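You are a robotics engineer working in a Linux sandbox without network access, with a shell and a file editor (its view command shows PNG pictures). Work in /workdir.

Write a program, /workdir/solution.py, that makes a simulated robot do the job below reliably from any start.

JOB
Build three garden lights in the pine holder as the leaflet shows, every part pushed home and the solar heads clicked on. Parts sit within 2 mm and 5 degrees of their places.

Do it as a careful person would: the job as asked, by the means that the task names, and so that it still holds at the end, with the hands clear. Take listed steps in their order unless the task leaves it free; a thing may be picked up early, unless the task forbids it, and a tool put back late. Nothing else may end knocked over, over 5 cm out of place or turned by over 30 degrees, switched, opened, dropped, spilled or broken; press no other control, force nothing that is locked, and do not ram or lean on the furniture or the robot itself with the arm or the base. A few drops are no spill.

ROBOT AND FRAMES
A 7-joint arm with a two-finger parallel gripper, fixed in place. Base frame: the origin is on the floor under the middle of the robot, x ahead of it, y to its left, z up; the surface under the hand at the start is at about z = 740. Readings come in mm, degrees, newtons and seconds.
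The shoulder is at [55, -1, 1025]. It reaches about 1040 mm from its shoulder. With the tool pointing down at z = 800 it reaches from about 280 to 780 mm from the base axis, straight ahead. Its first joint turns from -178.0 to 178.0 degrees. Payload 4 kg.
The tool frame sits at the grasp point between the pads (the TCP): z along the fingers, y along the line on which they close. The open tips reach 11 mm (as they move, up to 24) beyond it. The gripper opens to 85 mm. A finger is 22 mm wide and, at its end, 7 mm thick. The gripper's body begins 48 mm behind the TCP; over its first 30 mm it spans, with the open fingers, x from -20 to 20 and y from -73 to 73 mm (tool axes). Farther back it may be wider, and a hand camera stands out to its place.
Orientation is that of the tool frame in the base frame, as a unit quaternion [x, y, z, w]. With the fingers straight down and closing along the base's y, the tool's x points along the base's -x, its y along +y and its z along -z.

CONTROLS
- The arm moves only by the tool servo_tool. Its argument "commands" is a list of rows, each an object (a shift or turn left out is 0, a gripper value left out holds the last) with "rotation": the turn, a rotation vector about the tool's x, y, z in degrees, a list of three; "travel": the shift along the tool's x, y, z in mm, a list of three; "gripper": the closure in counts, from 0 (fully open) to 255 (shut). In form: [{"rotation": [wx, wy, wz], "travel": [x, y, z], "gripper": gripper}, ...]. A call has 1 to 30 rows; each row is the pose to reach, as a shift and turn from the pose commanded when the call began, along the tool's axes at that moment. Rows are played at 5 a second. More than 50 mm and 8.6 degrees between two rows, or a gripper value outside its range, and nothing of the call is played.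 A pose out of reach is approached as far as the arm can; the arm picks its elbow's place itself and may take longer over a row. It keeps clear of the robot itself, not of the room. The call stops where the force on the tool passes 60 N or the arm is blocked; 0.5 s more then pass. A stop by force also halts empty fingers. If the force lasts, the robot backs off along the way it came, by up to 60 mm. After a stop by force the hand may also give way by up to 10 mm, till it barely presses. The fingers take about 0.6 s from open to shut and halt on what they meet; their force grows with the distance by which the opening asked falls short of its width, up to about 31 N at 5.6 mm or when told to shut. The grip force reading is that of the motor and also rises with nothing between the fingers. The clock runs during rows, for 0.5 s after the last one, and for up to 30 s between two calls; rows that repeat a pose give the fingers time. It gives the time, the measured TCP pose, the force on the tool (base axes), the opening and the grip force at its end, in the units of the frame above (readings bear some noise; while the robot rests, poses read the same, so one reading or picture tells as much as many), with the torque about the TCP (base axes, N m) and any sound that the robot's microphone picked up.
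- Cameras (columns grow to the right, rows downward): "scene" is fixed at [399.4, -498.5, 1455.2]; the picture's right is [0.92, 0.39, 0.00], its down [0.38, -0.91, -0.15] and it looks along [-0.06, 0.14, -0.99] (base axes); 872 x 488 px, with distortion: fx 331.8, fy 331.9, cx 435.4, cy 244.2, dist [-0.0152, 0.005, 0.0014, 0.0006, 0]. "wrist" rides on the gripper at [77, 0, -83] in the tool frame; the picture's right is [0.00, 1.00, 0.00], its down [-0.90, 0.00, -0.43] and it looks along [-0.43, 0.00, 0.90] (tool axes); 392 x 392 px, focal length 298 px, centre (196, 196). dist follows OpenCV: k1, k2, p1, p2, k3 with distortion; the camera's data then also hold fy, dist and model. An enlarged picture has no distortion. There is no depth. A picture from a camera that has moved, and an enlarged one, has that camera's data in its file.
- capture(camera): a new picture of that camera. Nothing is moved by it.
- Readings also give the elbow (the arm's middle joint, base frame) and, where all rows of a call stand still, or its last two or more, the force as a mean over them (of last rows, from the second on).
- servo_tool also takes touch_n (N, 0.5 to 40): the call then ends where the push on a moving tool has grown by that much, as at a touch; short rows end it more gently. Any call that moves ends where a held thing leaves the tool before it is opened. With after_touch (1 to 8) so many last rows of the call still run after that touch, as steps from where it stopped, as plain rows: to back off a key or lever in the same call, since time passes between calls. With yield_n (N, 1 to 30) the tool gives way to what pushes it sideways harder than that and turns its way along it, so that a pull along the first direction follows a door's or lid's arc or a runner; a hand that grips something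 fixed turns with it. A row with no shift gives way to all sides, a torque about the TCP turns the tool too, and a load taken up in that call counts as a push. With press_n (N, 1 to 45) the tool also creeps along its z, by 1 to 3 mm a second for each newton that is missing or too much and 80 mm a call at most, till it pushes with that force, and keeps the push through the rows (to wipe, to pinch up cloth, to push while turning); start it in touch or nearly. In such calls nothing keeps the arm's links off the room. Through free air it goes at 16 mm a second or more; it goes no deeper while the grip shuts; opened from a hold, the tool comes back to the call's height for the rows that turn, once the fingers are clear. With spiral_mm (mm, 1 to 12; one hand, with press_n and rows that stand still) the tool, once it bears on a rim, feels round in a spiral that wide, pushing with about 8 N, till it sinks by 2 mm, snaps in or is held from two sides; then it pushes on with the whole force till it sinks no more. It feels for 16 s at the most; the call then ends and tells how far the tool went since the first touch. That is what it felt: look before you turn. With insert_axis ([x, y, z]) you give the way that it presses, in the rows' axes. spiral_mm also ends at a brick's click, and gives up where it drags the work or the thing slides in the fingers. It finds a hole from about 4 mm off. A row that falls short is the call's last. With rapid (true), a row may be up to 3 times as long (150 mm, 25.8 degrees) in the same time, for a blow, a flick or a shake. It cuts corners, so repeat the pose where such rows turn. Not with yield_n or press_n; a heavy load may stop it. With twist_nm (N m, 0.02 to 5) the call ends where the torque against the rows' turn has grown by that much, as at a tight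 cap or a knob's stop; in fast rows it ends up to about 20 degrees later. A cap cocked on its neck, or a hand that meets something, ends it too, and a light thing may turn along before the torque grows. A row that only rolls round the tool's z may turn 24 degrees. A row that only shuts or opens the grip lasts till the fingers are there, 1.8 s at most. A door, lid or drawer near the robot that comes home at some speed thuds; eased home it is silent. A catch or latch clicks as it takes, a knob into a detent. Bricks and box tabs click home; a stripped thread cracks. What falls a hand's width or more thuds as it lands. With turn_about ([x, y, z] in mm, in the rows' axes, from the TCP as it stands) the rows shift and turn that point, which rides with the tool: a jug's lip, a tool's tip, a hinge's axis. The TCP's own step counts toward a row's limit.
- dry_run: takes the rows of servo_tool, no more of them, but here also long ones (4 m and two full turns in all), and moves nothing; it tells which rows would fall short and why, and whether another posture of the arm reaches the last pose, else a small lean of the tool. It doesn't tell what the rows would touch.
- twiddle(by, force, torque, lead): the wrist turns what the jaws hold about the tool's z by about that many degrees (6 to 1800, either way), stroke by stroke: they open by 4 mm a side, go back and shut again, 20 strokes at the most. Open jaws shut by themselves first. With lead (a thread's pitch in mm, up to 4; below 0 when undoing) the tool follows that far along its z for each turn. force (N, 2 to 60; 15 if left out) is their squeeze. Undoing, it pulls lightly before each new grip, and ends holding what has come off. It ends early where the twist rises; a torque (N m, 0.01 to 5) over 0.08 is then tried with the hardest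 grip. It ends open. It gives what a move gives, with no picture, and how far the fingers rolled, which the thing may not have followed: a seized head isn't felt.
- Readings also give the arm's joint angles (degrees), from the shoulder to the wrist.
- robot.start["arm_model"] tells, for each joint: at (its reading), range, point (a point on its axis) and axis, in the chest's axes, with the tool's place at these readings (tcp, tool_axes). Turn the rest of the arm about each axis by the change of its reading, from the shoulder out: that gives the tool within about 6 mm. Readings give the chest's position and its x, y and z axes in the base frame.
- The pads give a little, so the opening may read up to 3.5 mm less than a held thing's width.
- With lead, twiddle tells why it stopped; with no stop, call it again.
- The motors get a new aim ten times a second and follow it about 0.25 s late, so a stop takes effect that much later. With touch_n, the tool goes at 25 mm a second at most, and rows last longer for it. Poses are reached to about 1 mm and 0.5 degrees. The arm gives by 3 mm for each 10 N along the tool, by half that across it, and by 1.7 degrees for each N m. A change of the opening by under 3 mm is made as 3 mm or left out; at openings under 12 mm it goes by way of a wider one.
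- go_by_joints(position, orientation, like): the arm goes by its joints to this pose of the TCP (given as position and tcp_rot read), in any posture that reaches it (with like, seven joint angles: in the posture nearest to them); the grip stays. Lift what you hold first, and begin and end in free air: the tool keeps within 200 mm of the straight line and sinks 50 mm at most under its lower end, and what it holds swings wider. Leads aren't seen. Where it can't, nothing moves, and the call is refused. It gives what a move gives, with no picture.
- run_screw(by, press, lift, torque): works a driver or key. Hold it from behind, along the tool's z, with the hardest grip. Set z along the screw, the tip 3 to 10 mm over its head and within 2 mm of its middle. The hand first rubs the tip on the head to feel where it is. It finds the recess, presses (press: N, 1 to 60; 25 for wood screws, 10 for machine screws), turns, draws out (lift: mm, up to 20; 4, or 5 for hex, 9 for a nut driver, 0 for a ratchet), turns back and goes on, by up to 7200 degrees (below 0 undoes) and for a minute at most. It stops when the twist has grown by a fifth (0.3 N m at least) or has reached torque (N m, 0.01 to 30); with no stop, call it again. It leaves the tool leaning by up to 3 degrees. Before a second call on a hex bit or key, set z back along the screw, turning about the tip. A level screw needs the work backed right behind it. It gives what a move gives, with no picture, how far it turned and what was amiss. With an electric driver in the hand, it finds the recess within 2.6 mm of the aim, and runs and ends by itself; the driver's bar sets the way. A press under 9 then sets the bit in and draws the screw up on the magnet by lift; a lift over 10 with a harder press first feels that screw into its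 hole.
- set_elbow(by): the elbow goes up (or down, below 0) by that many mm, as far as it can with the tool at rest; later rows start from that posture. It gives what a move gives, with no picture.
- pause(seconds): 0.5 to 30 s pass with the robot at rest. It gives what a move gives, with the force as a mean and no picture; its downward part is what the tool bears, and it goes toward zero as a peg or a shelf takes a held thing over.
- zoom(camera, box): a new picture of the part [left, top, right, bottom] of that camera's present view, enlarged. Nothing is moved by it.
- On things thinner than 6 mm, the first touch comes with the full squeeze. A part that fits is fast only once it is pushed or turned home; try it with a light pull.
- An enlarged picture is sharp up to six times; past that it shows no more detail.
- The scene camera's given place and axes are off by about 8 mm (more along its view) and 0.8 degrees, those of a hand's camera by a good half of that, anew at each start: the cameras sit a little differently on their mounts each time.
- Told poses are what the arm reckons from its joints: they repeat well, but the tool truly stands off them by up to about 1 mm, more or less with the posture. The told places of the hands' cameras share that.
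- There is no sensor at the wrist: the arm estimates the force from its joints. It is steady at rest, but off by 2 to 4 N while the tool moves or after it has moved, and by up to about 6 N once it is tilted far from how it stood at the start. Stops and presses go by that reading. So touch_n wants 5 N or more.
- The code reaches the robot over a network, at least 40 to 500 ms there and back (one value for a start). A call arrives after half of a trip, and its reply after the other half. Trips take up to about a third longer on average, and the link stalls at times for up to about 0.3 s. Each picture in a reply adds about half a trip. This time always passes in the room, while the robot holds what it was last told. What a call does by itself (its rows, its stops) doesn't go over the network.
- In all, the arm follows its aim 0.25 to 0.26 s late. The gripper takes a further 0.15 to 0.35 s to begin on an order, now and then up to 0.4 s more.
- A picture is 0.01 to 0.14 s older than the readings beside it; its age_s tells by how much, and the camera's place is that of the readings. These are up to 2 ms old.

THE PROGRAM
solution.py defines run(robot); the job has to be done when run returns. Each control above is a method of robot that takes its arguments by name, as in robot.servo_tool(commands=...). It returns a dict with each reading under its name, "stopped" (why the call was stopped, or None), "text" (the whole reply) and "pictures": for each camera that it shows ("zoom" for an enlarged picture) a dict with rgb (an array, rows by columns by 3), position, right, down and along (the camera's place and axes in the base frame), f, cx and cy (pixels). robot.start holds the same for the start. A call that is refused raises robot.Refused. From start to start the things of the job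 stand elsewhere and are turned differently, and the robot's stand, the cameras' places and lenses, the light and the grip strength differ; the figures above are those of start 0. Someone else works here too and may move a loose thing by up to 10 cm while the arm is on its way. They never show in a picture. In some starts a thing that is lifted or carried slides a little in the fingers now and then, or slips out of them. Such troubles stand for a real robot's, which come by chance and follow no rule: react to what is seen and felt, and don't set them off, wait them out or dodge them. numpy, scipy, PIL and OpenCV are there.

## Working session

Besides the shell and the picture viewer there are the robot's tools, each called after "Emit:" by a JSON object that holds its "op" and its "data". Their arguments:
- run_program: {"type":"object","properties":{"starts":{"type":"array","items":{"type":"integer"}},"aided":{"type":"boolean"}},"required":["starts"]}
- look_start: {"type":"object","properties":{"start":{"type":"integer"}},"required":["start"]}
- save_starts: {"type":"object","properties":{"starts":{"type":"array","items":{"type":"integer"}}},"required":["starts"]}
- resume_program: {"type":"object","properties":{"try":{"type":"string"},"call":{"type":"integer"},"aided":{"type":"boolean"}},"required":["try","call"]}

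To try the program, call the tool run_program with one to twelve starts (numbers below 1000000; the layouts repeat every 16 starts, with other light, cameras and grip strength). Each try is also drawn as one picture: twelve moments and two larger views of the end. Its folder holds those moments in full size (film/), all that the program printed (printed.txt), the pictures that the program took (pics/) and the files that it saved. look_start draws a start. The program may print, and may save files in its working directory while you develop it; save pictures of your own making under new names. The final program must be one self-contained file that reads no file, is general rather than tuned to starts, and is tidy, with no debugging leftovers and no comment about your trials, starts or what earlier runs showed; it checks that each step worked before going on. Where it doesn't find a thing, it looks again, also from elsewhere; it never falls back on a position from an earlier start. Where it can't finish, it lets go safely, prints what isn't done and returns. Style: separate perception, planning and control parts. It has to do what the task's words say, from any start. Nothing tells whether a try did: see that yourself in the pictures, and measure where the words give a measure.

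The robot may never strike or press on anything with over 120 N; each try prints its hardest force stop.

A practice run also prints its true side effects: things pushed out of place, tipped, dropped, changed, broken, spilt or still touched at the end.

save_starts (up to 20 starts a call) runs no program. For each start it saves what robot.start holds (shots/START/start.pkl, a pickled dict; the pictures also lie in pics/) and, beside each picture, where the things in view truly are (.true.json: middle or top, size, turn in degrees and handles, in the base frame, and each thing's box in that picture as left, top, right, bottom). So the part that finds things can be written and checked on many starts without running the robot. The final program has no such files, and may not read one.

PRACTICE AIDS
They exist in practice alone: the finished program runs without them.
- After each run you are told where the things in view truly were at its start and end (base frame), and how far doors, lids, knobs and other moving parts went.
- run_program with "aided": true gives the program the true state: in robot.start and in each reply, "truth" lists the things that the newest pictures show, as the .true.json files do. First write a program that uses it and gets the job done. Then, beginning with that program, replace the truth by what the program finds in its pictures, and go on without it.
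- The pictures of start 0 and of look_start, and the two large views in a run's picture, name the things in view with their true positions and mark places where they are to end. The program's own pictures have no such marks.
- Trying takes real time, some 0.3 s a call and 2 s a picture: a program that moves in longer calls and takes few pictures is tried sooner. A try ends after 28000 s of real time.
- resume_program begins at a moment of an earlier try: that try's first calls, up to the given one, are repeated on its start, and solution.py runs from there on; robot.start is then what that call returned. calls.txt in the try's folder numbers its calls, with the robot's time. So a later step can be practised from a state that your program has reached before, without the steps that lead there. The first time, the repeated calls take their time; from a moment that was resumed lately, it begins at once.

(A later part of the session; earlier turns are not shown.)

View /tmp/s0.png

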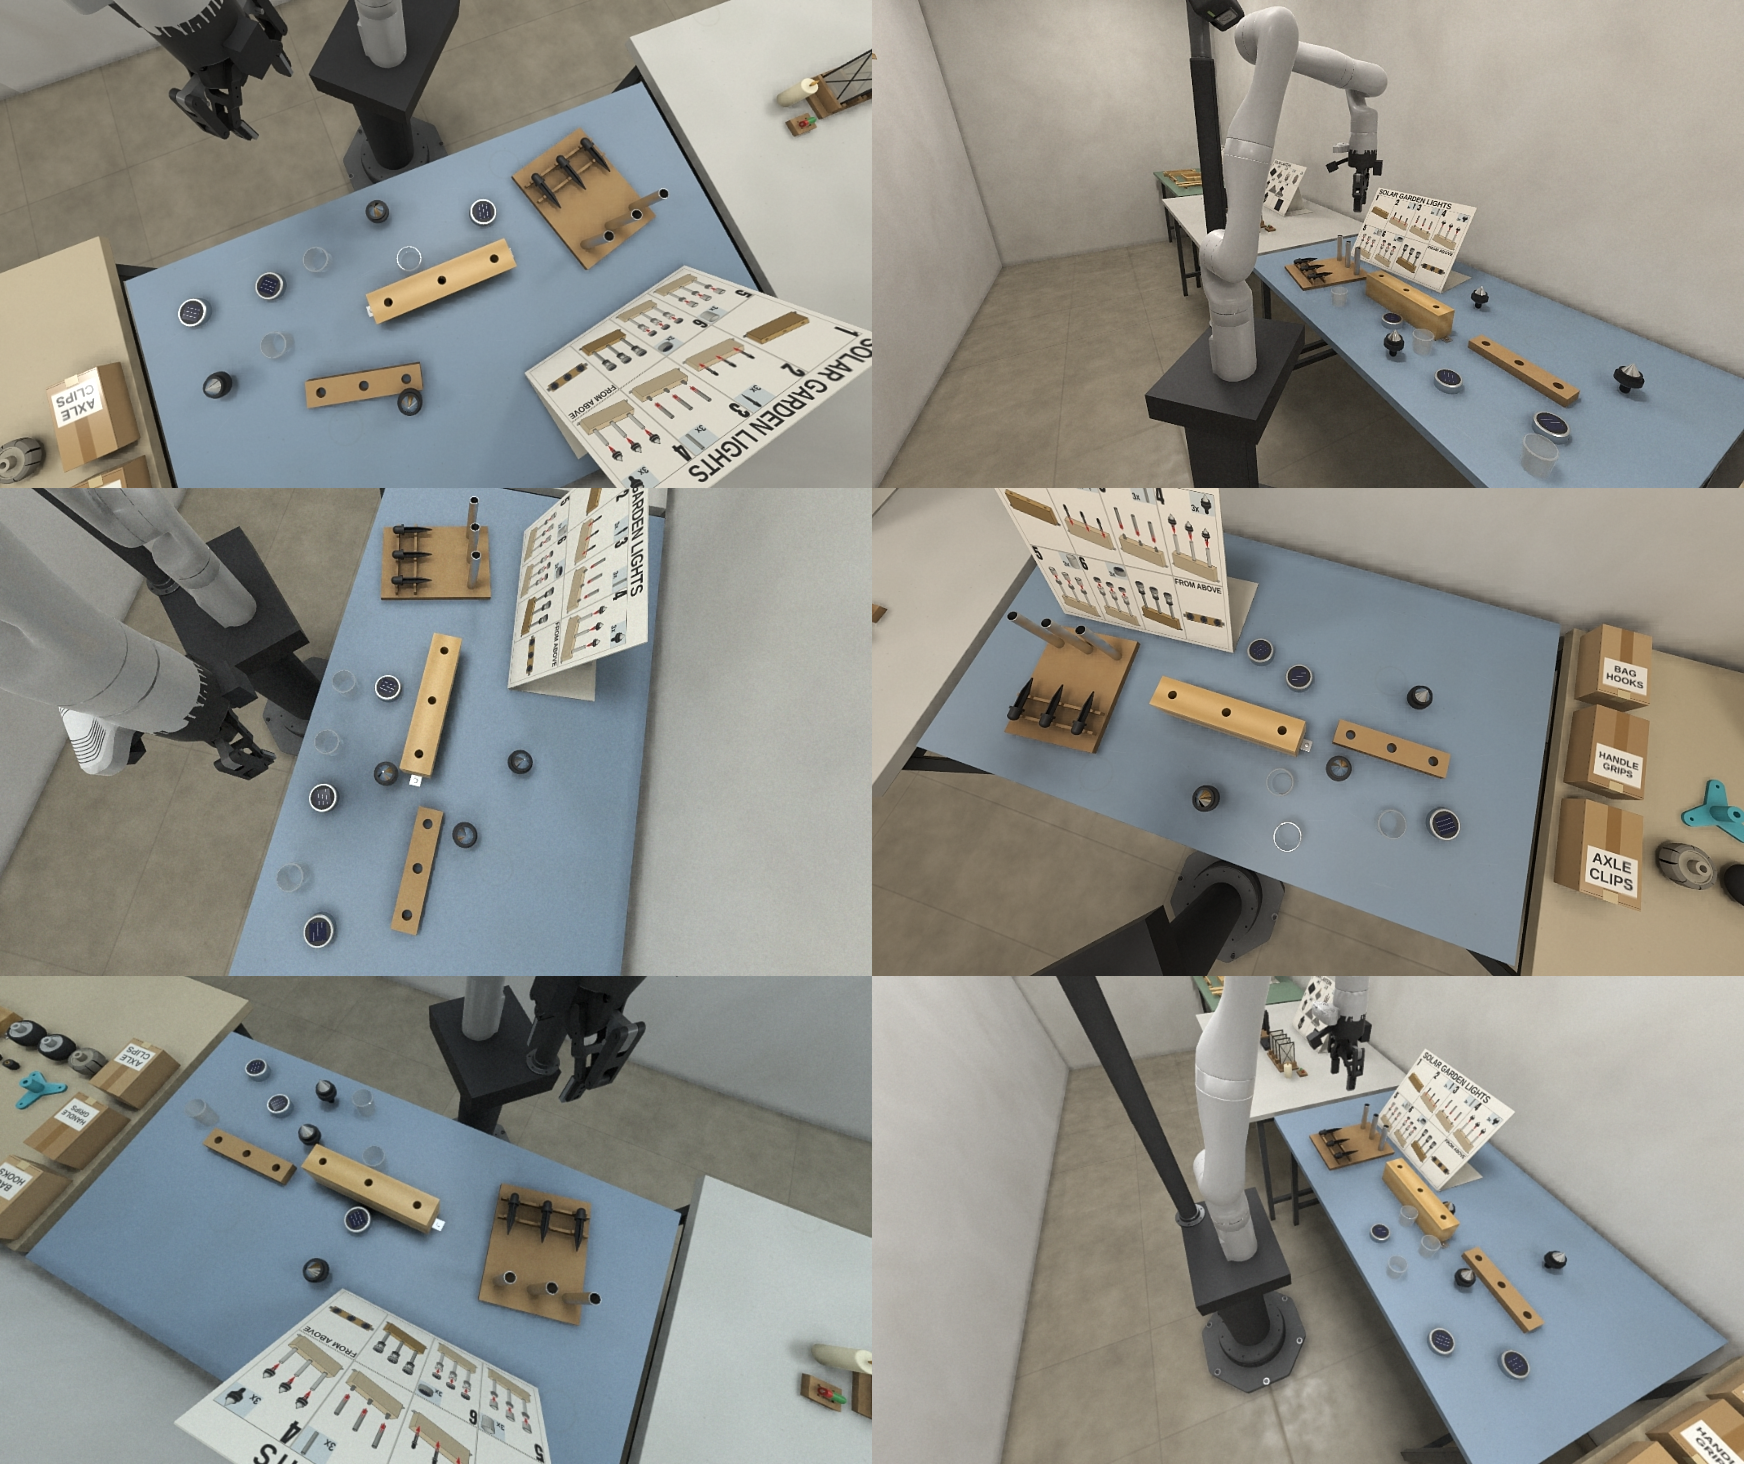

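View /tmp/s1.png

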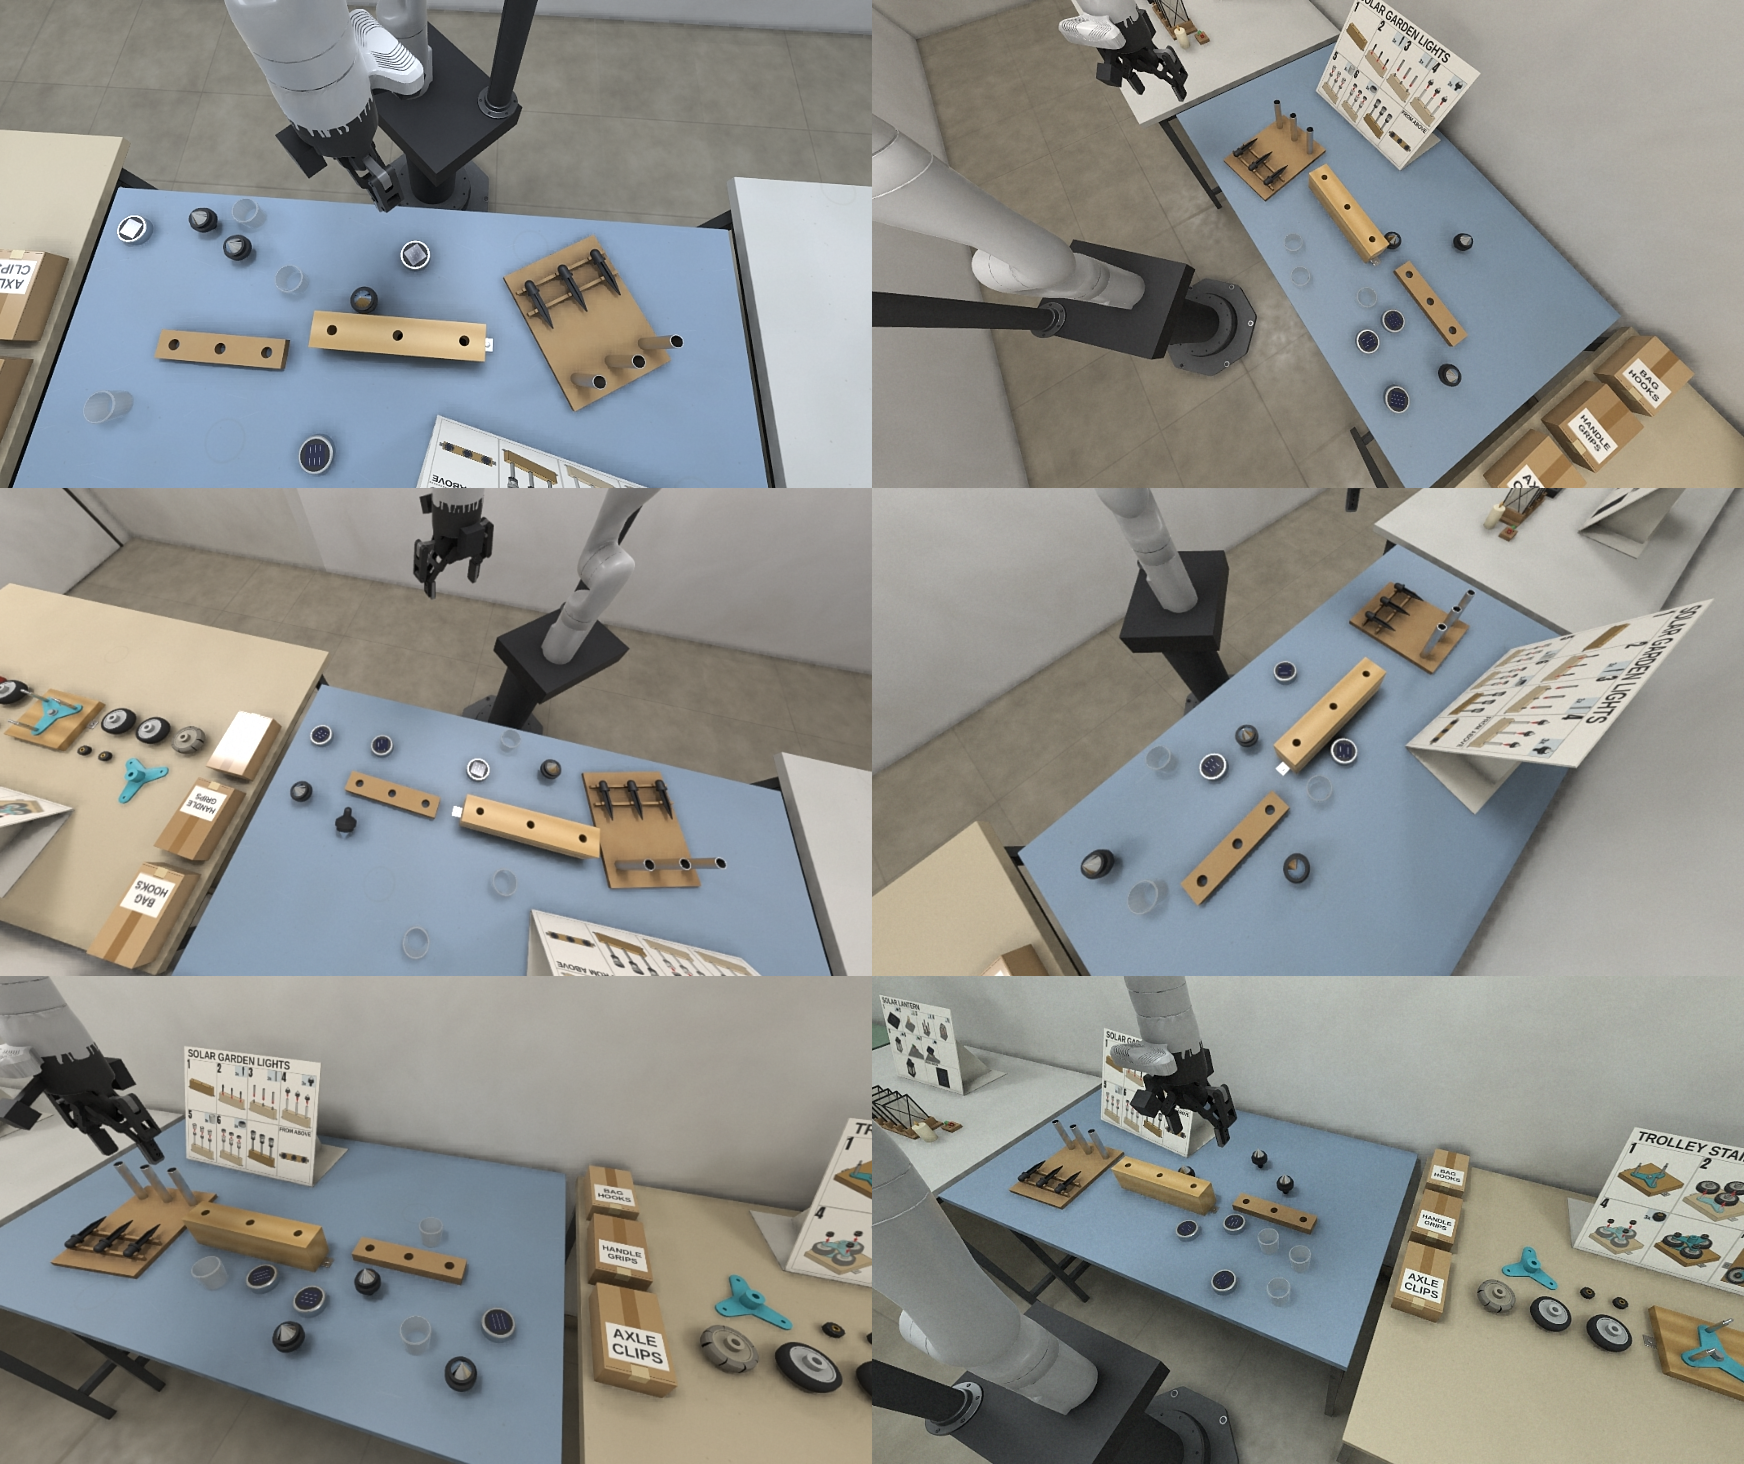

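View /tmp/s2.png

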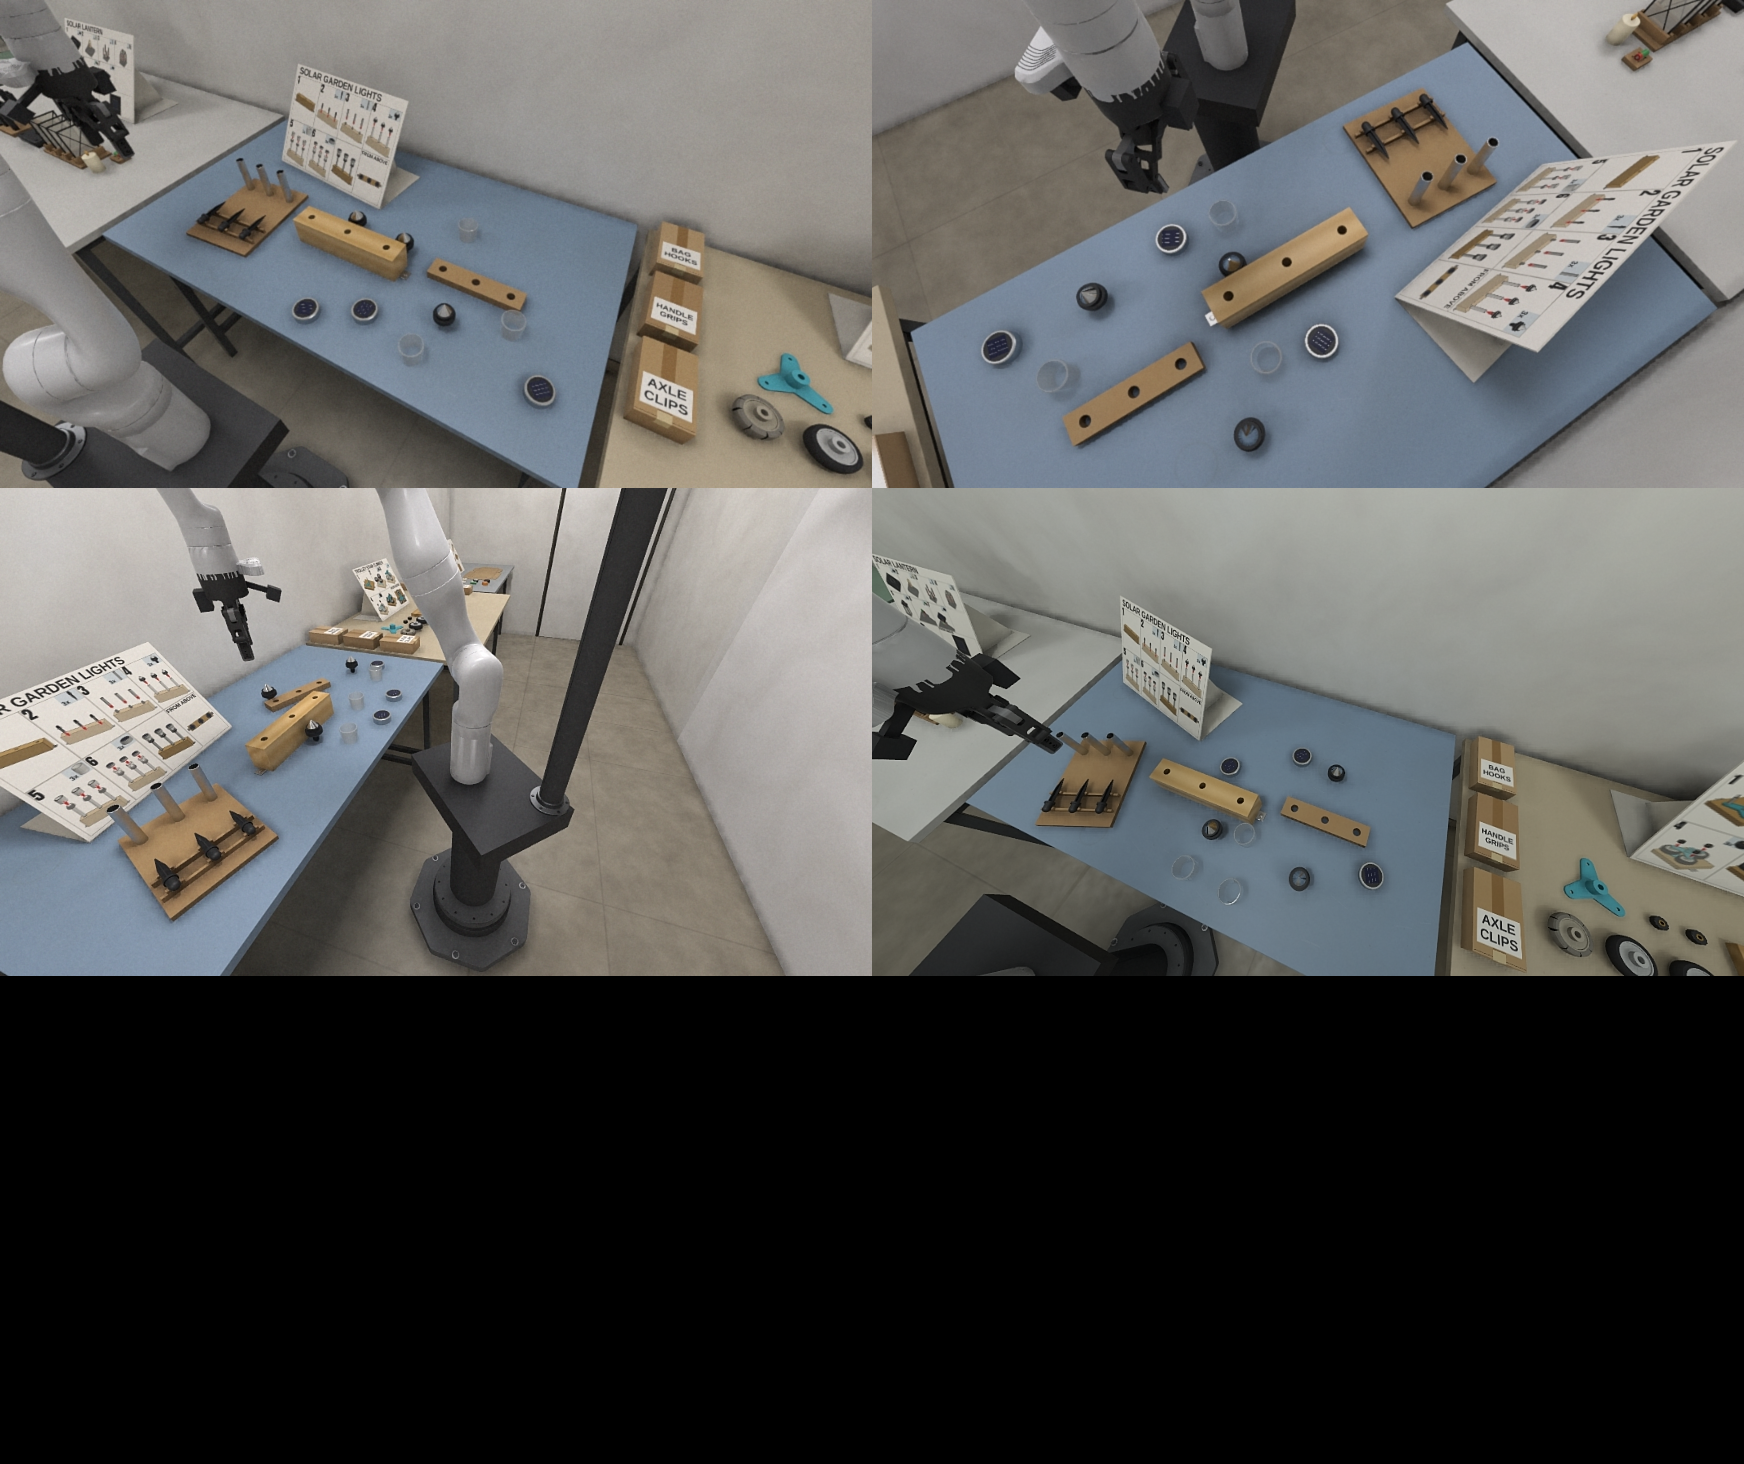

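```bash
cd /workdir; cat > /tmp/t.py <<'E'
import json,numpy as np
for s in range(16):
    T={}
    for c in('scene','wrist'):
        for t in json.load(open(f'shots/{s}/pics/000_{c}.true.json'))['things']:
            T[tuple(t['centre'])]=t
    print('==',s,len(T))
    for n in sorted(set(t['name'] for t in T.values())):
        print(' ',n[:9].ljust(9),' | '.join('%d,%d,%d r%d y%d t%d'%(*t['centre'],np.hypot(t['centre'][0]-60,t['centre'][1]),t['yaw'],t.get('tilt',-1)) for t in T.values() if t['name']==n))
E
python3 /tmp/t.py
```

```text
== 0 15
  ground sp 599,-77,773 r544 y-121 t90 | 563,-137,773 r521 y-121 t90 | 527,-197,773 r506 y-121 t90
  reflector 213,-381,777 r410 y116 t0 | 70,-815,777 r815 y-115 t0 | 425,-699,777 r788 y94 t0
  ribbed le 137,-705,762 r709 y10 t0 | 314,-446,762 r513 y-133 t0 | 139,-522,762 r527 y150 t0
  solar hea 419,-289,750 r460 y-151 t0 | -57,-720,750 r729 y-79 t0 | 65,-609,750 r609 y93 t0
  steel ste 720,-149,802 r676 y-121 t0 | 684,-209,802 r658 y-121 t0 | 648,-270,802 r647 y-121 t0
== 1 16
  ground sp 61,590,773 r590 y-53 t90 | 102,534,773 r535 y-53 t90 | 144,478,773 r485 y-53 t90
  parts boa 147,567,756 r573 y-53 t0
  reflector 406,143,777 r374 y-137 t0 | 642,442,777 r730 y-42 t0 | 887,146,777 r839 y25 t0
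  ribbed le 232,362,762 r400 y-101 t0 | 475,187,762 r455 y-81 t0 | 654,-93,762 r601 y-54 t0
  solar hea 527,73,750 r472 y0 t0 | 396,286,750 r441 y115 t0 | 701,-8,750 r641 y107 t0
  steel ste 173,674,802 r683 y-53 t0 | 215,618,802 r637 y-53 t0 | 257,562,802 r595 y-53 t0
== 2 16
  dish bloc 128,-721,751 r724 y-135 t0
  ground sp 515,-60,773 r458 y-122 t90 | 479,-119,773 r435 y-122 t90 | 442,-179,773 r421 y-122 t90
  reflector 169,-534,777 r545 y80 t0 | 409,-657,777 r743 y-66 t0 | 238,-716,777 r737 y109 t0
  ribbed le 191,-318,762 r343 y32 t0 | 99,-414,762 r415 y20 t0 | -82,-606,762 r622 y149 t0
  solar hea 264,-370,750 r422 y-145 t0 | 34,-504,750 r504 y159 t0 | -90,-718,750 r733 y-26 t0
  steel ste 635,-134,802 r590 y-122 t0 | 598,-193,802 r571 y-122 t0 | 561,-253,802 r561 y-122 t0
== 3 16
  ground sp 665,-54,773 r607 y-130 t90 | 620,-108,773 r570 y-130 t90 | 576,-162,773 r540 y-130 t90
  parts boa 663,-143,756 r619 y-130 t0
  reflector 306,-324,777 r406 y-127 t0 | 296,-784,777 r818 y73 t0 | 244,-570,777 r598 y133 t0
  ribbed le 271,-460,762 r506 y-127 t0 | 178,-431,762 r446 y-133 t0 | 113,-608,762 r610 y13 t0
  solar hea 549,-541,750 r729 y11 t0 | 454,-589,750 r708 y-29 t0 | 62,-703,750 r703 y170 t0
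  steel ste 773,-144,802 r727 y-130 t0 | 728,-198,802 r696 y-130 t0 | 684,-252,802 r672 y-130 t0
== 4 16
  ground sp 86,615,773 r615 y-33 t90 | 144,576,773 r582 y-33 t90 | 203,538,773 r556 y-33 t90
  parts boa 174,623,756 r633 y-33 t0
  reflector 615,521,777 r761 y133 t0 | 566,213,777 r549 y133 t0 | 504,104,777 r456 y10 t0
  ribbed le 440,318,762 r495 y176 t0 | 425,159,762 r398 y136 t0 | 811,48,762 r752 y58 t0
  solar hea 515,438,750 r631 y8 t0 | 628,81,750 r573 y103 t0 | 666,-54,750 r608 y159 t0
  steel ste 162,732,802 r739 y-33 t0 | 221,694,802 r712 y-33 t0 | 279,656,802 r691 y-33 t0
== 5 16
  ground sp 504,363,773 r573 y-91 t90 | 502,293,773 r530 y-91 t90 | 500,223,773 r493 y-91 t90
  parts boa 557,292,756 r576 y-91 t0
  reflector 824,-370,777 r848 y107 t0 | 663,-121,777 r615 y126 t0 | 564,-322,777 r598 y12 t0
  ribbed le 424,-227,762 r428 y-75 t0 | 549,-91,762 r497 y11 t0 | 543,-205,762 r524 y-166 t0
  solar hea 423,-426,750 r559 y-134 t0 | 543,-527,750 r714 y91 t0 | 447,-107,750 r401 y64 t0
  steel ste 644,360,802 r686 y-91 t0 | 642,290,802 r650 y-91 t0 | 641,220,802 r621 y-91 t0
== 6 15
  ground sp 66,584,773 r584 y-16 t90 | 134,565,773 r569 y-16 t90 | 201,547,773 r564 y-16 t90
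  reflector 558,102,777 r508 y-132 t0 | 436,336,777 r504 y37 t0 | 579,11,777 r519 y-144 t0
  ribbed le 517,217,762 r505 y145 t0 | 506,50,762 r448 y-35 t0 | 881,191,762 r842 y139 t0
  solar hea 655,482,750 r765 y141 t0 | 310,326,750 r410 y175 t0 | 702,-81,750 r647 y116 t0
  steel ste 104,720,802 r721 y-16 t0 | 171,701,802 r709 y-16 t0 | 239,682,802 r705 y-16 t0
== 7 16
  ground sp 552,-194,773 r528 y-124 t90 | 513,-252,773 r518 y-124 t90 | 475,-310,773 r518 y-124 t90
  parts boa 560,-283,756 r574 y-124 t0
  reflector 33,-841,777 r841 y-105 t0 | 338,-672,777 r727 y21 t0 | 376,-863,777 r919 y-92 t0
  ribbed le 275,-410,762 r462 y161 t0 | 171,-625,762 r634 y-165 t0 | 188,-449,762 r466 y114 t0
  solar hea 68,-648,750 r648 y38 t0 | 131,-705,750 r708 y134 t0 | -45,-733,750 r740 y179 t0
  steel ste 669,-271,802 r666 y-124 t0 | 631,-330,802 r659 y-124 t0 | 592,-388,802 r658 y-124 t0
== 8 15
  ground sp 546,-98,773 r495 y-119 t90 | 511,-159,773 r478 y-119 t90 | 477,-220,773 r471 y-119 t90
  reflector 351,-289,777 r410 y68 t0 | 97,-838,777 r838 y38 t0 | 213,-777,764 r791 y118 t114
  ribbed le 494,-534,762 r688 y-141 t0 | 236,-328,762 r372 y-70 t0 | 492,-743,762 r859 y154 t0
  solar hea 257,-439,750 r481 y37 t0 | 76,-620,750 r620 y-119 t0 | -33,-747,750 r752 y-61 t0
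  steel ste 668,-167,802 r630 y-119 t0 | 634,-228,802 r617 y-119 t0 | 600,-289,802 r612 y-119 t0
== 9 16
  ground sp 703,-22,773 r643 y-132 t90 | 656,-74,773 r600 y-132 t90 | 609,-126,773 r563 y-132 t90
  parts boa 697,-111,756 r646 y-132 t0
  reflector 381,-693,777 r763 y-74 t0 | 25,-676,777 r676 y-122 t0 | 279,-438,777 r489 y2 t0
  ribbed le 428,-554,762 r665 y45 t0 | 101,-482,762 r483 y17 t0 | 118,-729,762 r731 y133 t0
  solar hea 359,-262,750 r397 y86 t0 | 487,-471,750 r635 y-8 t0 | 207,-497,750 r518 y-130 t0
  steel ste 807,-117,802 r756 y-132 t0 | 760,-168,802 r719 y-132 t0 | 713,-220,802 r689 y-132 t0
== 10 16
  ground sp 519,367,773 r587 y-84 t90 | 526,297,773 r552 y-84 t90 | 533,228,773 r525 y-84 t90
  parts boa 581,303,756 r602 y-84 t0
  reflector 425,-194,777 r413 y158 t0 | 444,-474,777 r610 y-50 t0 | 560,-273,777 r569 y55 t0
  ribbed le 727,-344,762 r750 y92 t0 | 503,35,762 r444 y-34 t0 | 490,-388,762 r579 y-121 t0
  solar hea 528,-61,750 r471 y38 t0 | 508,-177,750 r481 y-175 t0 | 555,-516,750 r715 y113 t0
  steel ste 659,381,802 r709 y-84 t0 | 666,311,802 r681 y-84 t0 | 673,241,802 r658 y-84 t0
== 11 16
  dish bloc 600,-170,751 r566 y-90 t0
  ground sp 462,560,773 r689 y-88 t90 | 464,490,773 r635 y-88 t90 | 466,420,773 r584 y-88 t90
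  reflector 616,118,777 r568 y120 t0 | 761,-43,777 r702 y178 t0 | 688,-163,777 r648 y86 t0
  ribbed le 383,-290,762 r434 y122 t0 | 500,-205,762 r485 y95 t0 | 482,-297,762 r516 y121 t0
  solar hea 525,-91,750 r473 y97 t0 | 459,11,750 r399 y161 t0 | 364,-157,750 r342 y-108 t0
  steel ste 602,564,802 r782 y-88 t0 | 604,494,802 r734 y-88 t0 | 607,424,802 r692 y-88 t0
== 12 16
  ground sp 476,398,773 r575 y-86 t90 | 481,328,773 r533 y-86 t90 | 487,258,773 r498 y-86 t90
  parts boa 536,333,756 r580 y-86 t0
  reflector 630,31,777 r570 y164 t0 | 618,-119,777 r570 y36 t0 | 477,-300,777 r513 y9 t0
  ribbed le 381,-276,762 r423 y-162 t0 | 747,-233,762 r725 y132 t0 | 529,-434,762 r638 y82 t0
  solar hea 361,-22,750 r301 y-159 t0 | 426,-526,750 r640 y40 t0 | 420,-136,750 r384 y90 t0
  steel ste 616,409,802 r690 y-86 t0 | 621,339,802 r655 y-86 t0 | 627,269,802 r627 y-86 t0
== 13 16
  dish bloc 128,-721,751 r724 y-135 t0
  ground sp 529,-71,773 r474 y-137 t90 | 477,-119,773 r433 y-137 t90 | 425,-166,773 r400 y-137 t90
  reflector 226,-481,777 r508 y102 t0 | 331,-734,777 r782 y46 t0 | 7,-592,777 r594 y-155 t0
  ribbed le -1,-727,762 r729 y107 t0 | 180,-391,762 r409 y143 t0 | 326,-618,762 r672 y-45 t0
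  solar hea 408,-568,750 r666 y68 t0 | -126,-709,750 r732 y129 t0 | 95,-453,750 r454 y108 t0
  steel ste 624,-175,802 r590 y-137 t0 | 572,-222,802 r558 y-137 t0 | 520,-270,802 r533 y-137 t0
== 14 16
  ground sp 701,3,773 r641 y-153 t90 | 639,-29,773 r579 y-153 t90 | 577,-61,773 r520 y-153 t90
  parts boa 664,-78,756 r609 y-153 t0
  reflector 481,-607,777 r738 y-27 t0 | 383,-315,777 r451 y-32 t0 | 168,-708,777 r716 y-136 t0
  ribbed le 100,-615,762 r616 y-119 t0 | 294,-273,762 r359 y6 t0 | 224,-442,762 r471 y-39 t0
  solar hea 93,-442,750 r443 y-28 t0 | 64,-705,750 r705 y127 t0 | 176,-329,750 r348 y163 t0
  steel ste 766,-121,802 r716 y-153 t0 | 704,-154,802 r662 y-153 t0 | 642,-186,802 r610 y-153 t0
== 15 16
  ground sp 400,231,773 r411 y-71 t90 | 423,165,773 r398 y-71 t90 | 447,99,773 r399 y-71 t90
  parts boa 476,183,756 r454 y-71 t0
  reflector 450,-459,777 r602 y-55 t0 | 474,-217,777 r467 y38 t0 | 729,-459,777 r811 y-120 t0
  ribbed le 373,-324,762 r450 y-7 t0 | 377,-201,762 r375 y138 t0 | 493,-297,762 r525 y79 t0
  solar hea 518,-613,750 r765 y-68 t0 | 648,-162,750 r609 y-124 t0 | 755,-346,750 r776 y47 t0
  steel ste 532,277,802 r547 y-71 t0 | 556,211,802 r539 y-71 t0 | 579,145,802 r538 y-71 t0
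```

```bash
mkdir -p /workdir/dev; cd /workdir; cat > solution.py <<'E'
import time, os, pickle
import numpy as np
from scipy.spatial.transform import Rotation as Rot
def pose(r): return np.array(r['position'],float), Rot.from_quat(r['tcp_rot']).as_matrix()
def ori(az,tilt=0):
    # camera side (tool x) points to azimuth az; tilt>0 leans the fingers toward az
    R=Rot.from_euler('z',az,degrees=True).as_matrix()@np.array([[1,0,0],[0,-1,0],[0,0,-1.]])
    return R@Rot.from_euler('y',tilt,degrees=True).as_matrix()
def run(robot):
    print(os.getcwd(), [m for m in dir(robot) if not m.startswith('_')])
    last=[robot.start]
    def go(p,R,**k):
        p0,R0=pose(last[0])
        d=R0.T@(np.array(p)-p0); w=Rot.from_matrix(R0.T@R).as_rotvec(degrees=True)
        n=int(max(np.linalg.norm(d)/45,np.linalg.norm(w)/8))+1
        t=time.time()
        r=robot.servo_tool(commands=[dict(travel=list(d*i/n),rotation=list(w*i/n),**k) for i in range(1,n+1)])
        print('--',n,round(time.time()-t,2),p,list(r['pictures']));print(r['text'])
        last[0]=r
        return r
    def cap():
        t=time.time();r=robot.capture(camera='wrist');print('cap',time.time()-t,r['text'],list(r))
    r=go([360,-490,1000],ori(180));print(list(r));cap()
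    go([360,-490,950],ori(-135));cap()
    go([360,-490,950],ori(-45));cap()
    t=time.time();r=robot.zoom(camera='wrist',box=[100,100,300,300]);print(time.time()-t,r['text'],r['pictures']['zoom']['rgb'].shape)
    go([560,-140,950],ori(-31));cap()
    go([500,-100,850],ori(-31,45));cap()
    robot.capture(camera='scene')
    r=robot.dry_run(commands=[dict(travel=[0,0,-50]),dict(travel=[400,0,300]),dict(travel=[800,0,600])]);print(r)
    r=robot.pause(seconds=0.5);print(r['text'])
    go([500,-100,850],ori(-31,45),gripper=255);cap()
    go([500,-100,850],ori(-31,45),gripper=128);cap()
E
```

```text
(no output)
```

Emit:
{"op": "run_program", "data": {"starts": [0], "aided": true}}

```text
start 0: the program ran to its end; ended at 22 s after 18 calls; force stops 0; side effects: none; picture: runs/003_start0/film.png
truly, at the start (base frame, mm): ground spike middle [599.0, -77.0, 773.0], turned -121.0 degrees; steel stem middle [720.0, -149.0, 802.0], turned -121.0 degrees; reflector base middle [213.0, -381.0, 777.0], turned 116.0 degrees; ribbed lens middle [137.0, -705.0, 762.0], turned 10.0 degrees; ground spike middle [563.0, -137.0, 773.0], turned -121.0 degrees; steel stem middle [684.0, -209.0, 802.0], turned -121.0 degrees; reflector base middle [70.0, -815.0, 777.0], turned -115.0 degrees; ribbed lens middle [314.0, -446.0, 762.0], turned -133.0 degrees; ground spike middle [527.0, -197.0, 773.0], turned -121.0 degrees; steel stem middle [648.0, -270.0, 802.0], turned -121.0 degrees; reflector base middle [425.0, -699.0, 777.0], turned 94.0 degrees; ribbed lens middle [139.0, -522.0, 762.0], turned 150.0 degrees; solar head middle [419.0, -289.0, 750.0], turned -151.0 degrees; solar head middle [-57.0, -720.0, 750.0], turned -79.0 degrees; solar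 head middle [65.0, -609.0, 750.0], turned 93.0 degrees
truly, at the end (base frame, mm): ground spike middle [599.0, -77.0, 773.0], turned -121.0 degrees; steel stem middle [720.0, -149.0, 802.0], turned -121.0 degrees; reflector base middle [213.0, -381.0, 777.0], turned 116.0 degrees; ribbed lens middle [137.0, -705.0, 762.0], turned 10.0 degrees; ground spike middle [563.0, -137.0, 773.0], turned -121.0 degrees; steel stem middle [684.0, -209.0, 802.0], turned -121.0 degrees; reflector base middle [70.0, -815.0, 777.0], turned -115.0 degrees; ribbed lens middle [314.0, -446.0, 762.0], turned -133.0 degrees; ground spike middle [527.0, -197.0, 773.0], turned -121.0 degrees; steel stem middle [648.0, -270.0, 802.0], turned -121.0 degrees; reflector base middle [425.0, -699.0, 777.0], turned 94.0 degrees; ribbed lens middle [139.0, -522.0, 762.0], turned 150.0 degrees; solar head middle [419.0, -289.0, 750.0], turned -151.0 degrees; solar head middle [-57.0, -720.0, 750.0], turned -79.0 degrees; solar head middle [65.0, -609.0, 750.0], turned 93.0 degrees; parts board middle [611.0, -166.0, 756.0], turned -121.0 degrees
90, 'foot_top_z': [761.0, 784.0]}, {'name': 'steel stem', 'centre': [648.0, -270.0, 802.0], 'size': [22.0, 22.0, 100.0], 'yaw': -121.0, 'tilt': 0, 'foot_top_z': [752.0, 852.0]}, {'name': 'reflector base', 'centre': [425.0, -699.0, 777.0], 'size': [48.0, 48.0, 74.0], 'yaw': 94.0, 'tilt': 0, 'foot_top_z': [740.0, 813.0]}, {'name': 'ribbed lens', 'centre': [139.0, -522.0, 762.0], 'size': [52.0, 52.0, 45.0], 'yaw': 150.0, 'tilt': 0, 'foot_top_z': [740.0, 785.0]}, {'name': 'solar head', 'centre': [419.0, -289.0, 750.0], 'size': [59.0, 59.0, 20.0], 'yaw': -151.0, 'tilt': 0, 'foot_top_z': [740.0, 760.0]}, {'name': 'solar head', 'centre': [-57.0, -720.0, 750.0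], 'size': [59.0, 59.0, 20.0], 'yaw': -79.0, 'tilt': 0, 'foot_top_z': [740.0, 760.0]}, {'name': 'solar head', 'centre': [65.0, -609.0, 750.0], 'size': [59.0, 59.0, 20.0], 'yaw': 93.0, 'tilt': 0, 'foot_top_z': [740.0, 760.0]}, {'name': 'parts board', 'centre': [611.0, -166.0, 756.0], 'size': [200.0, 260.0, 32.0], 'yaw': -121.0, 'tilt': 0, 'foot_top_z': [740.0, 772.0]}], 'pictures': {}}
time_s: 17.8
position: [500.3, -100.3, 850.2]
tcp_rot: [0.891, -0.246, 0.37, 0.098]
ft_force: [1.8, 1.4, 2.5]
mean force: [1.81, 1.33, 2.5]
moment: [0.01, 0.3, -0.05]
opening: 85.3
gripper_force: 0.1
joint angles: [-18.4, 35.6, -27.6, 141.9, 131.8, 51.2, -159.7]
elbow: [288.2, -81.9, 1369.1]
chest position: [0.1, 0.1, 1024.8]
chest axes: [[1.0, 0.0, 0.0], [0.0, 1.0, 0.0], [0.0, 0.0, 1.0]]
-- 1 0.77 [500, -100, 850] []
time_s: 19.7
position: [500.2, -100.3, 848.7]
tcp_rot: [0.889, -0.248, 0.369, 0.106]
ft_force: [2.2, 1.7, 0.2]
moment: [0.0, 0.17, -0.21]
opening: 0.0
gripper_force: 25.1
joint angles: [-17.2, 35.9, -27.3, 141.6, 130.1, 51.8, -159.2]
elbow: [292.0, -78.0, 1367.1]
joints allow a turn about the tool's z of: [50.0, -360.0]
chest position: [0.1, 0.1, 1024.8]
chest axes: [[1.0, 0.0, 0.0], [0.0, 1.0, 0.0], [0.0, 0.0, 1.0]]
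cap 0.3705942630767822 taken ['stopped', 'text', 'taken', 'truth', 'pictures']
-- 1 0.71 [500, -100, 850] []
time_s: 21.4
position: [499.7, -100.1, 850.3]
tcp_rot: [0.89, -0.247, 0.37, 0.099]
ft_force: [-0.2, 0.8, 1.1]
moment: [0.14, -0.02, 0.01]
opening: 42.4
gripper_force: 0.0
joint angles: [-18.3, 35.6, -27.7, 142.0, 131.4, 51.4, -159.7]
elbow: [288.2, -82.1, 1368.9]
joints allow a turn about the tool's z of: [50.0, -360.0]
chest position: [0.1, 0.1, 1024.8]
chest axes: [[1.0, 0.0, 0.0], [0.0, 1.0, 0.0], [0.0, 0.0, 1.0]]
cap 0.6415798664093018 taken ['stopped', 'text', 'taken', 'truth', 'pictures']
```

```bash
cd /workdir; grep -v '^chest\|^elbow' runs/003_start0/printed.txt | cut -c1-520 | head -64; ls runs/003_start0/pics; cat > dev/mont.py <<'E'
import sys
from PIL import Image
def mont(files,out,cols=3,w=None):
    ims=[Image.open(f).convert('RGB') if isinstance(f,str) else Image.fromarray(f) for f in files]
    if w: ims=[i.resize((w,int(i.size[1]*w/i.size[0])),Image.LANCZOS) for i in ims]
    W=max(i.size[0] for i in ims);H=max(i.size[1] for i in ims)
    M=Image.new('RGB',(W*min(cols,len(ims)),H*((len(ims)+cols-1)//cols)))
    for k,i in enumerate(ims): M.paste(i,((k%cols)*W,(k//cols)*H))
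    M.save(out)
if __name__=='__main__':
    mont(sys.argv[3:],'/tmp/m.png',int(sys.argv[1]),int(sys.argv[2]))
E
python3 dev/mont.py 4 392 $(ls runs/003_start0/pics/*.png | tail -n +3)
```

```text
/workdir/runs/003_start0 ['Refused', 'start']
-- 7 0.84 [360, -490, 1000] []
time_s: 2.8
position: [358.9, -490.6, 1000.6]
tcp_rot: [0.0, 1.0, 0.0, 0.0]
ft_force: [-0.8, 0.4, -0.1]
moment: [0.02, -0.08, -0.09]
opening: 85.3
gripper_force: 0.0
joint angles: [-60.1, 38.8, -2.8, 59.1, 1.8, 82.1, -122.3]
joints allow a turn about the tool's z of: [60.0, -330.0]
['stopped', 'text', 'time_s', 'position', 'tcp_rot', 'ft_force', 'moment', 'opening', 'gripper_force', 'joint angles', 'elbow', "joints allow a turn about the tool's z of", 'chest position', 'chest axes', 'truth', 'pictures']
cap 0.4285743236541748 taken ['stopped', 'text', 'taken', 'truth', 'pictures']
-- 6 1.02 [360, -490, 950] []
time_s: 5.8
position: [361.3, -489.2, 948.9]
tcp_rot: [-0.383, 0.924, 0.0, -0.002]
ft_force: [0.6, 0.2, 1.6]
moment: [-0.06, 0.01, -0.04]
opening: 85.3
gripper_force: 0.1
joint angles: [-64.8, 41.2, -13.1, 65.3, 9.1, 74.4, -82.5]
joints allow a turn about the tool's z of: [120.0, -290.0]
cap 0.6600399017333984 taken ['stopped', 'text', 'taken', 'truth', 'pictures']
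-- 12 1.13 [360, -490, 950] []
time_s: 9.1
position: [359.3, -490.1, 949.8]
tcp_rot: [0.924, -0.383, 0.0, -0.002]
ft_force: [0.1, 1.9, 0.4]
moment: [-0.3, 0.04, -0.05]
opening: 85.3
gripper_force: 0.1
joint angles: [-74.8, 44.7, -34.3, 64.7, 23.8, 77.2, -1.7]
joints allow a turn about the tool's z of: [210.0, -200.0]
cap 0.4072265625 taken ['stopped', 'text', 'taken', 'truth', 'pictures']
0.38419055938720703 1.96 times; it has an f, cx and cy of its own (392, 392, 3)
-- 9 0.84 [560, -140, 950] []
time_s: 12.1
position: [560.1, -139.6, 950.1]
tcp_rot: [0.963, -0.269, 0.0, 0.004]
ft_force: [-0.6, 1.1, 1.8]
moment: [-0.18, -0.07, -0.08]
opening: 85.3
gripper_force: 0.0
joint angles: [-37.0, 38.5, -39.0, 78.3, 24.9, 71.8, -34.9]
joints allow a turn about the tool's z of: [200.0, -240.0]
cap 0.647709846496582 taken ['stopped', 'text', 'taken', 'truth', 'pictures']
-- 6 1.48 [500, -100, 850] []
time_s: 15.9
position: [500.3, -100.2, 850.9]
tcp_rot: [0.891, -0.246, 0.37, 0.097]
ft_force: [1.4, 1.9, 2.1]
moment: [-0.15, 0.19, -0.11]
opening: 85.3
gripper_force: 0.0
joint angles: [-18.4, 35.5, -27.7, 142.0, 131.8, 51.2, -159.8]
joints allow a turn about the tool's z of: [50.0, -360.0]
cap 0.3834228515625 taken ['stopped', 'text', 'taken', 'truth', 'pictures']
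{'stopped': None, 'text': 'would fall short: row 3 (row 3: joint 4 at its end (1 is at the shoulder); short by 492.0 mm and 0.0 degrees; no clear posture reaches the last pose from here)', 'would fall short': 'row 3 (row 3: joint 4 at its end (1 is at the shoulder); short by 492.0 mm and 0.0 degrees; no clear posture reaches the last pose from here)', 'truth': [{'name': 'ground spike', 'centre': [599.0, -77.0, 773.0], 'size': [23.0, 23.0, 95.0], 'yaw': -121.0, 'tilt': 90, 'foot_top_z': [761.0, 784.0]}, {'name': 'st
time_s: 17.8
position: [500.3, -100.3, 850.2]
tcp_rot: [0.891, -0.246, 0.37, 0.098]
ft_force: [1.8, 1.4, 2.5]
mean force: [1.81, 1.33, 2.5]
000_scene.json
000_scene.png
000_wrist.json
000_wrist.png
002_wrist.json
002_wrist.png
005_wrist.json
005_wrist.png
007_wrist.json
007_wrist.png
008_zoom.json
008_zoom.png
011_wrist.json
011_wrist.png
013_wrist.json
013_wrist.png
014_scene.json
014_scene.png
018_wrist.json
018_wrist.png
021_wrist.json
021_wrist.png
```

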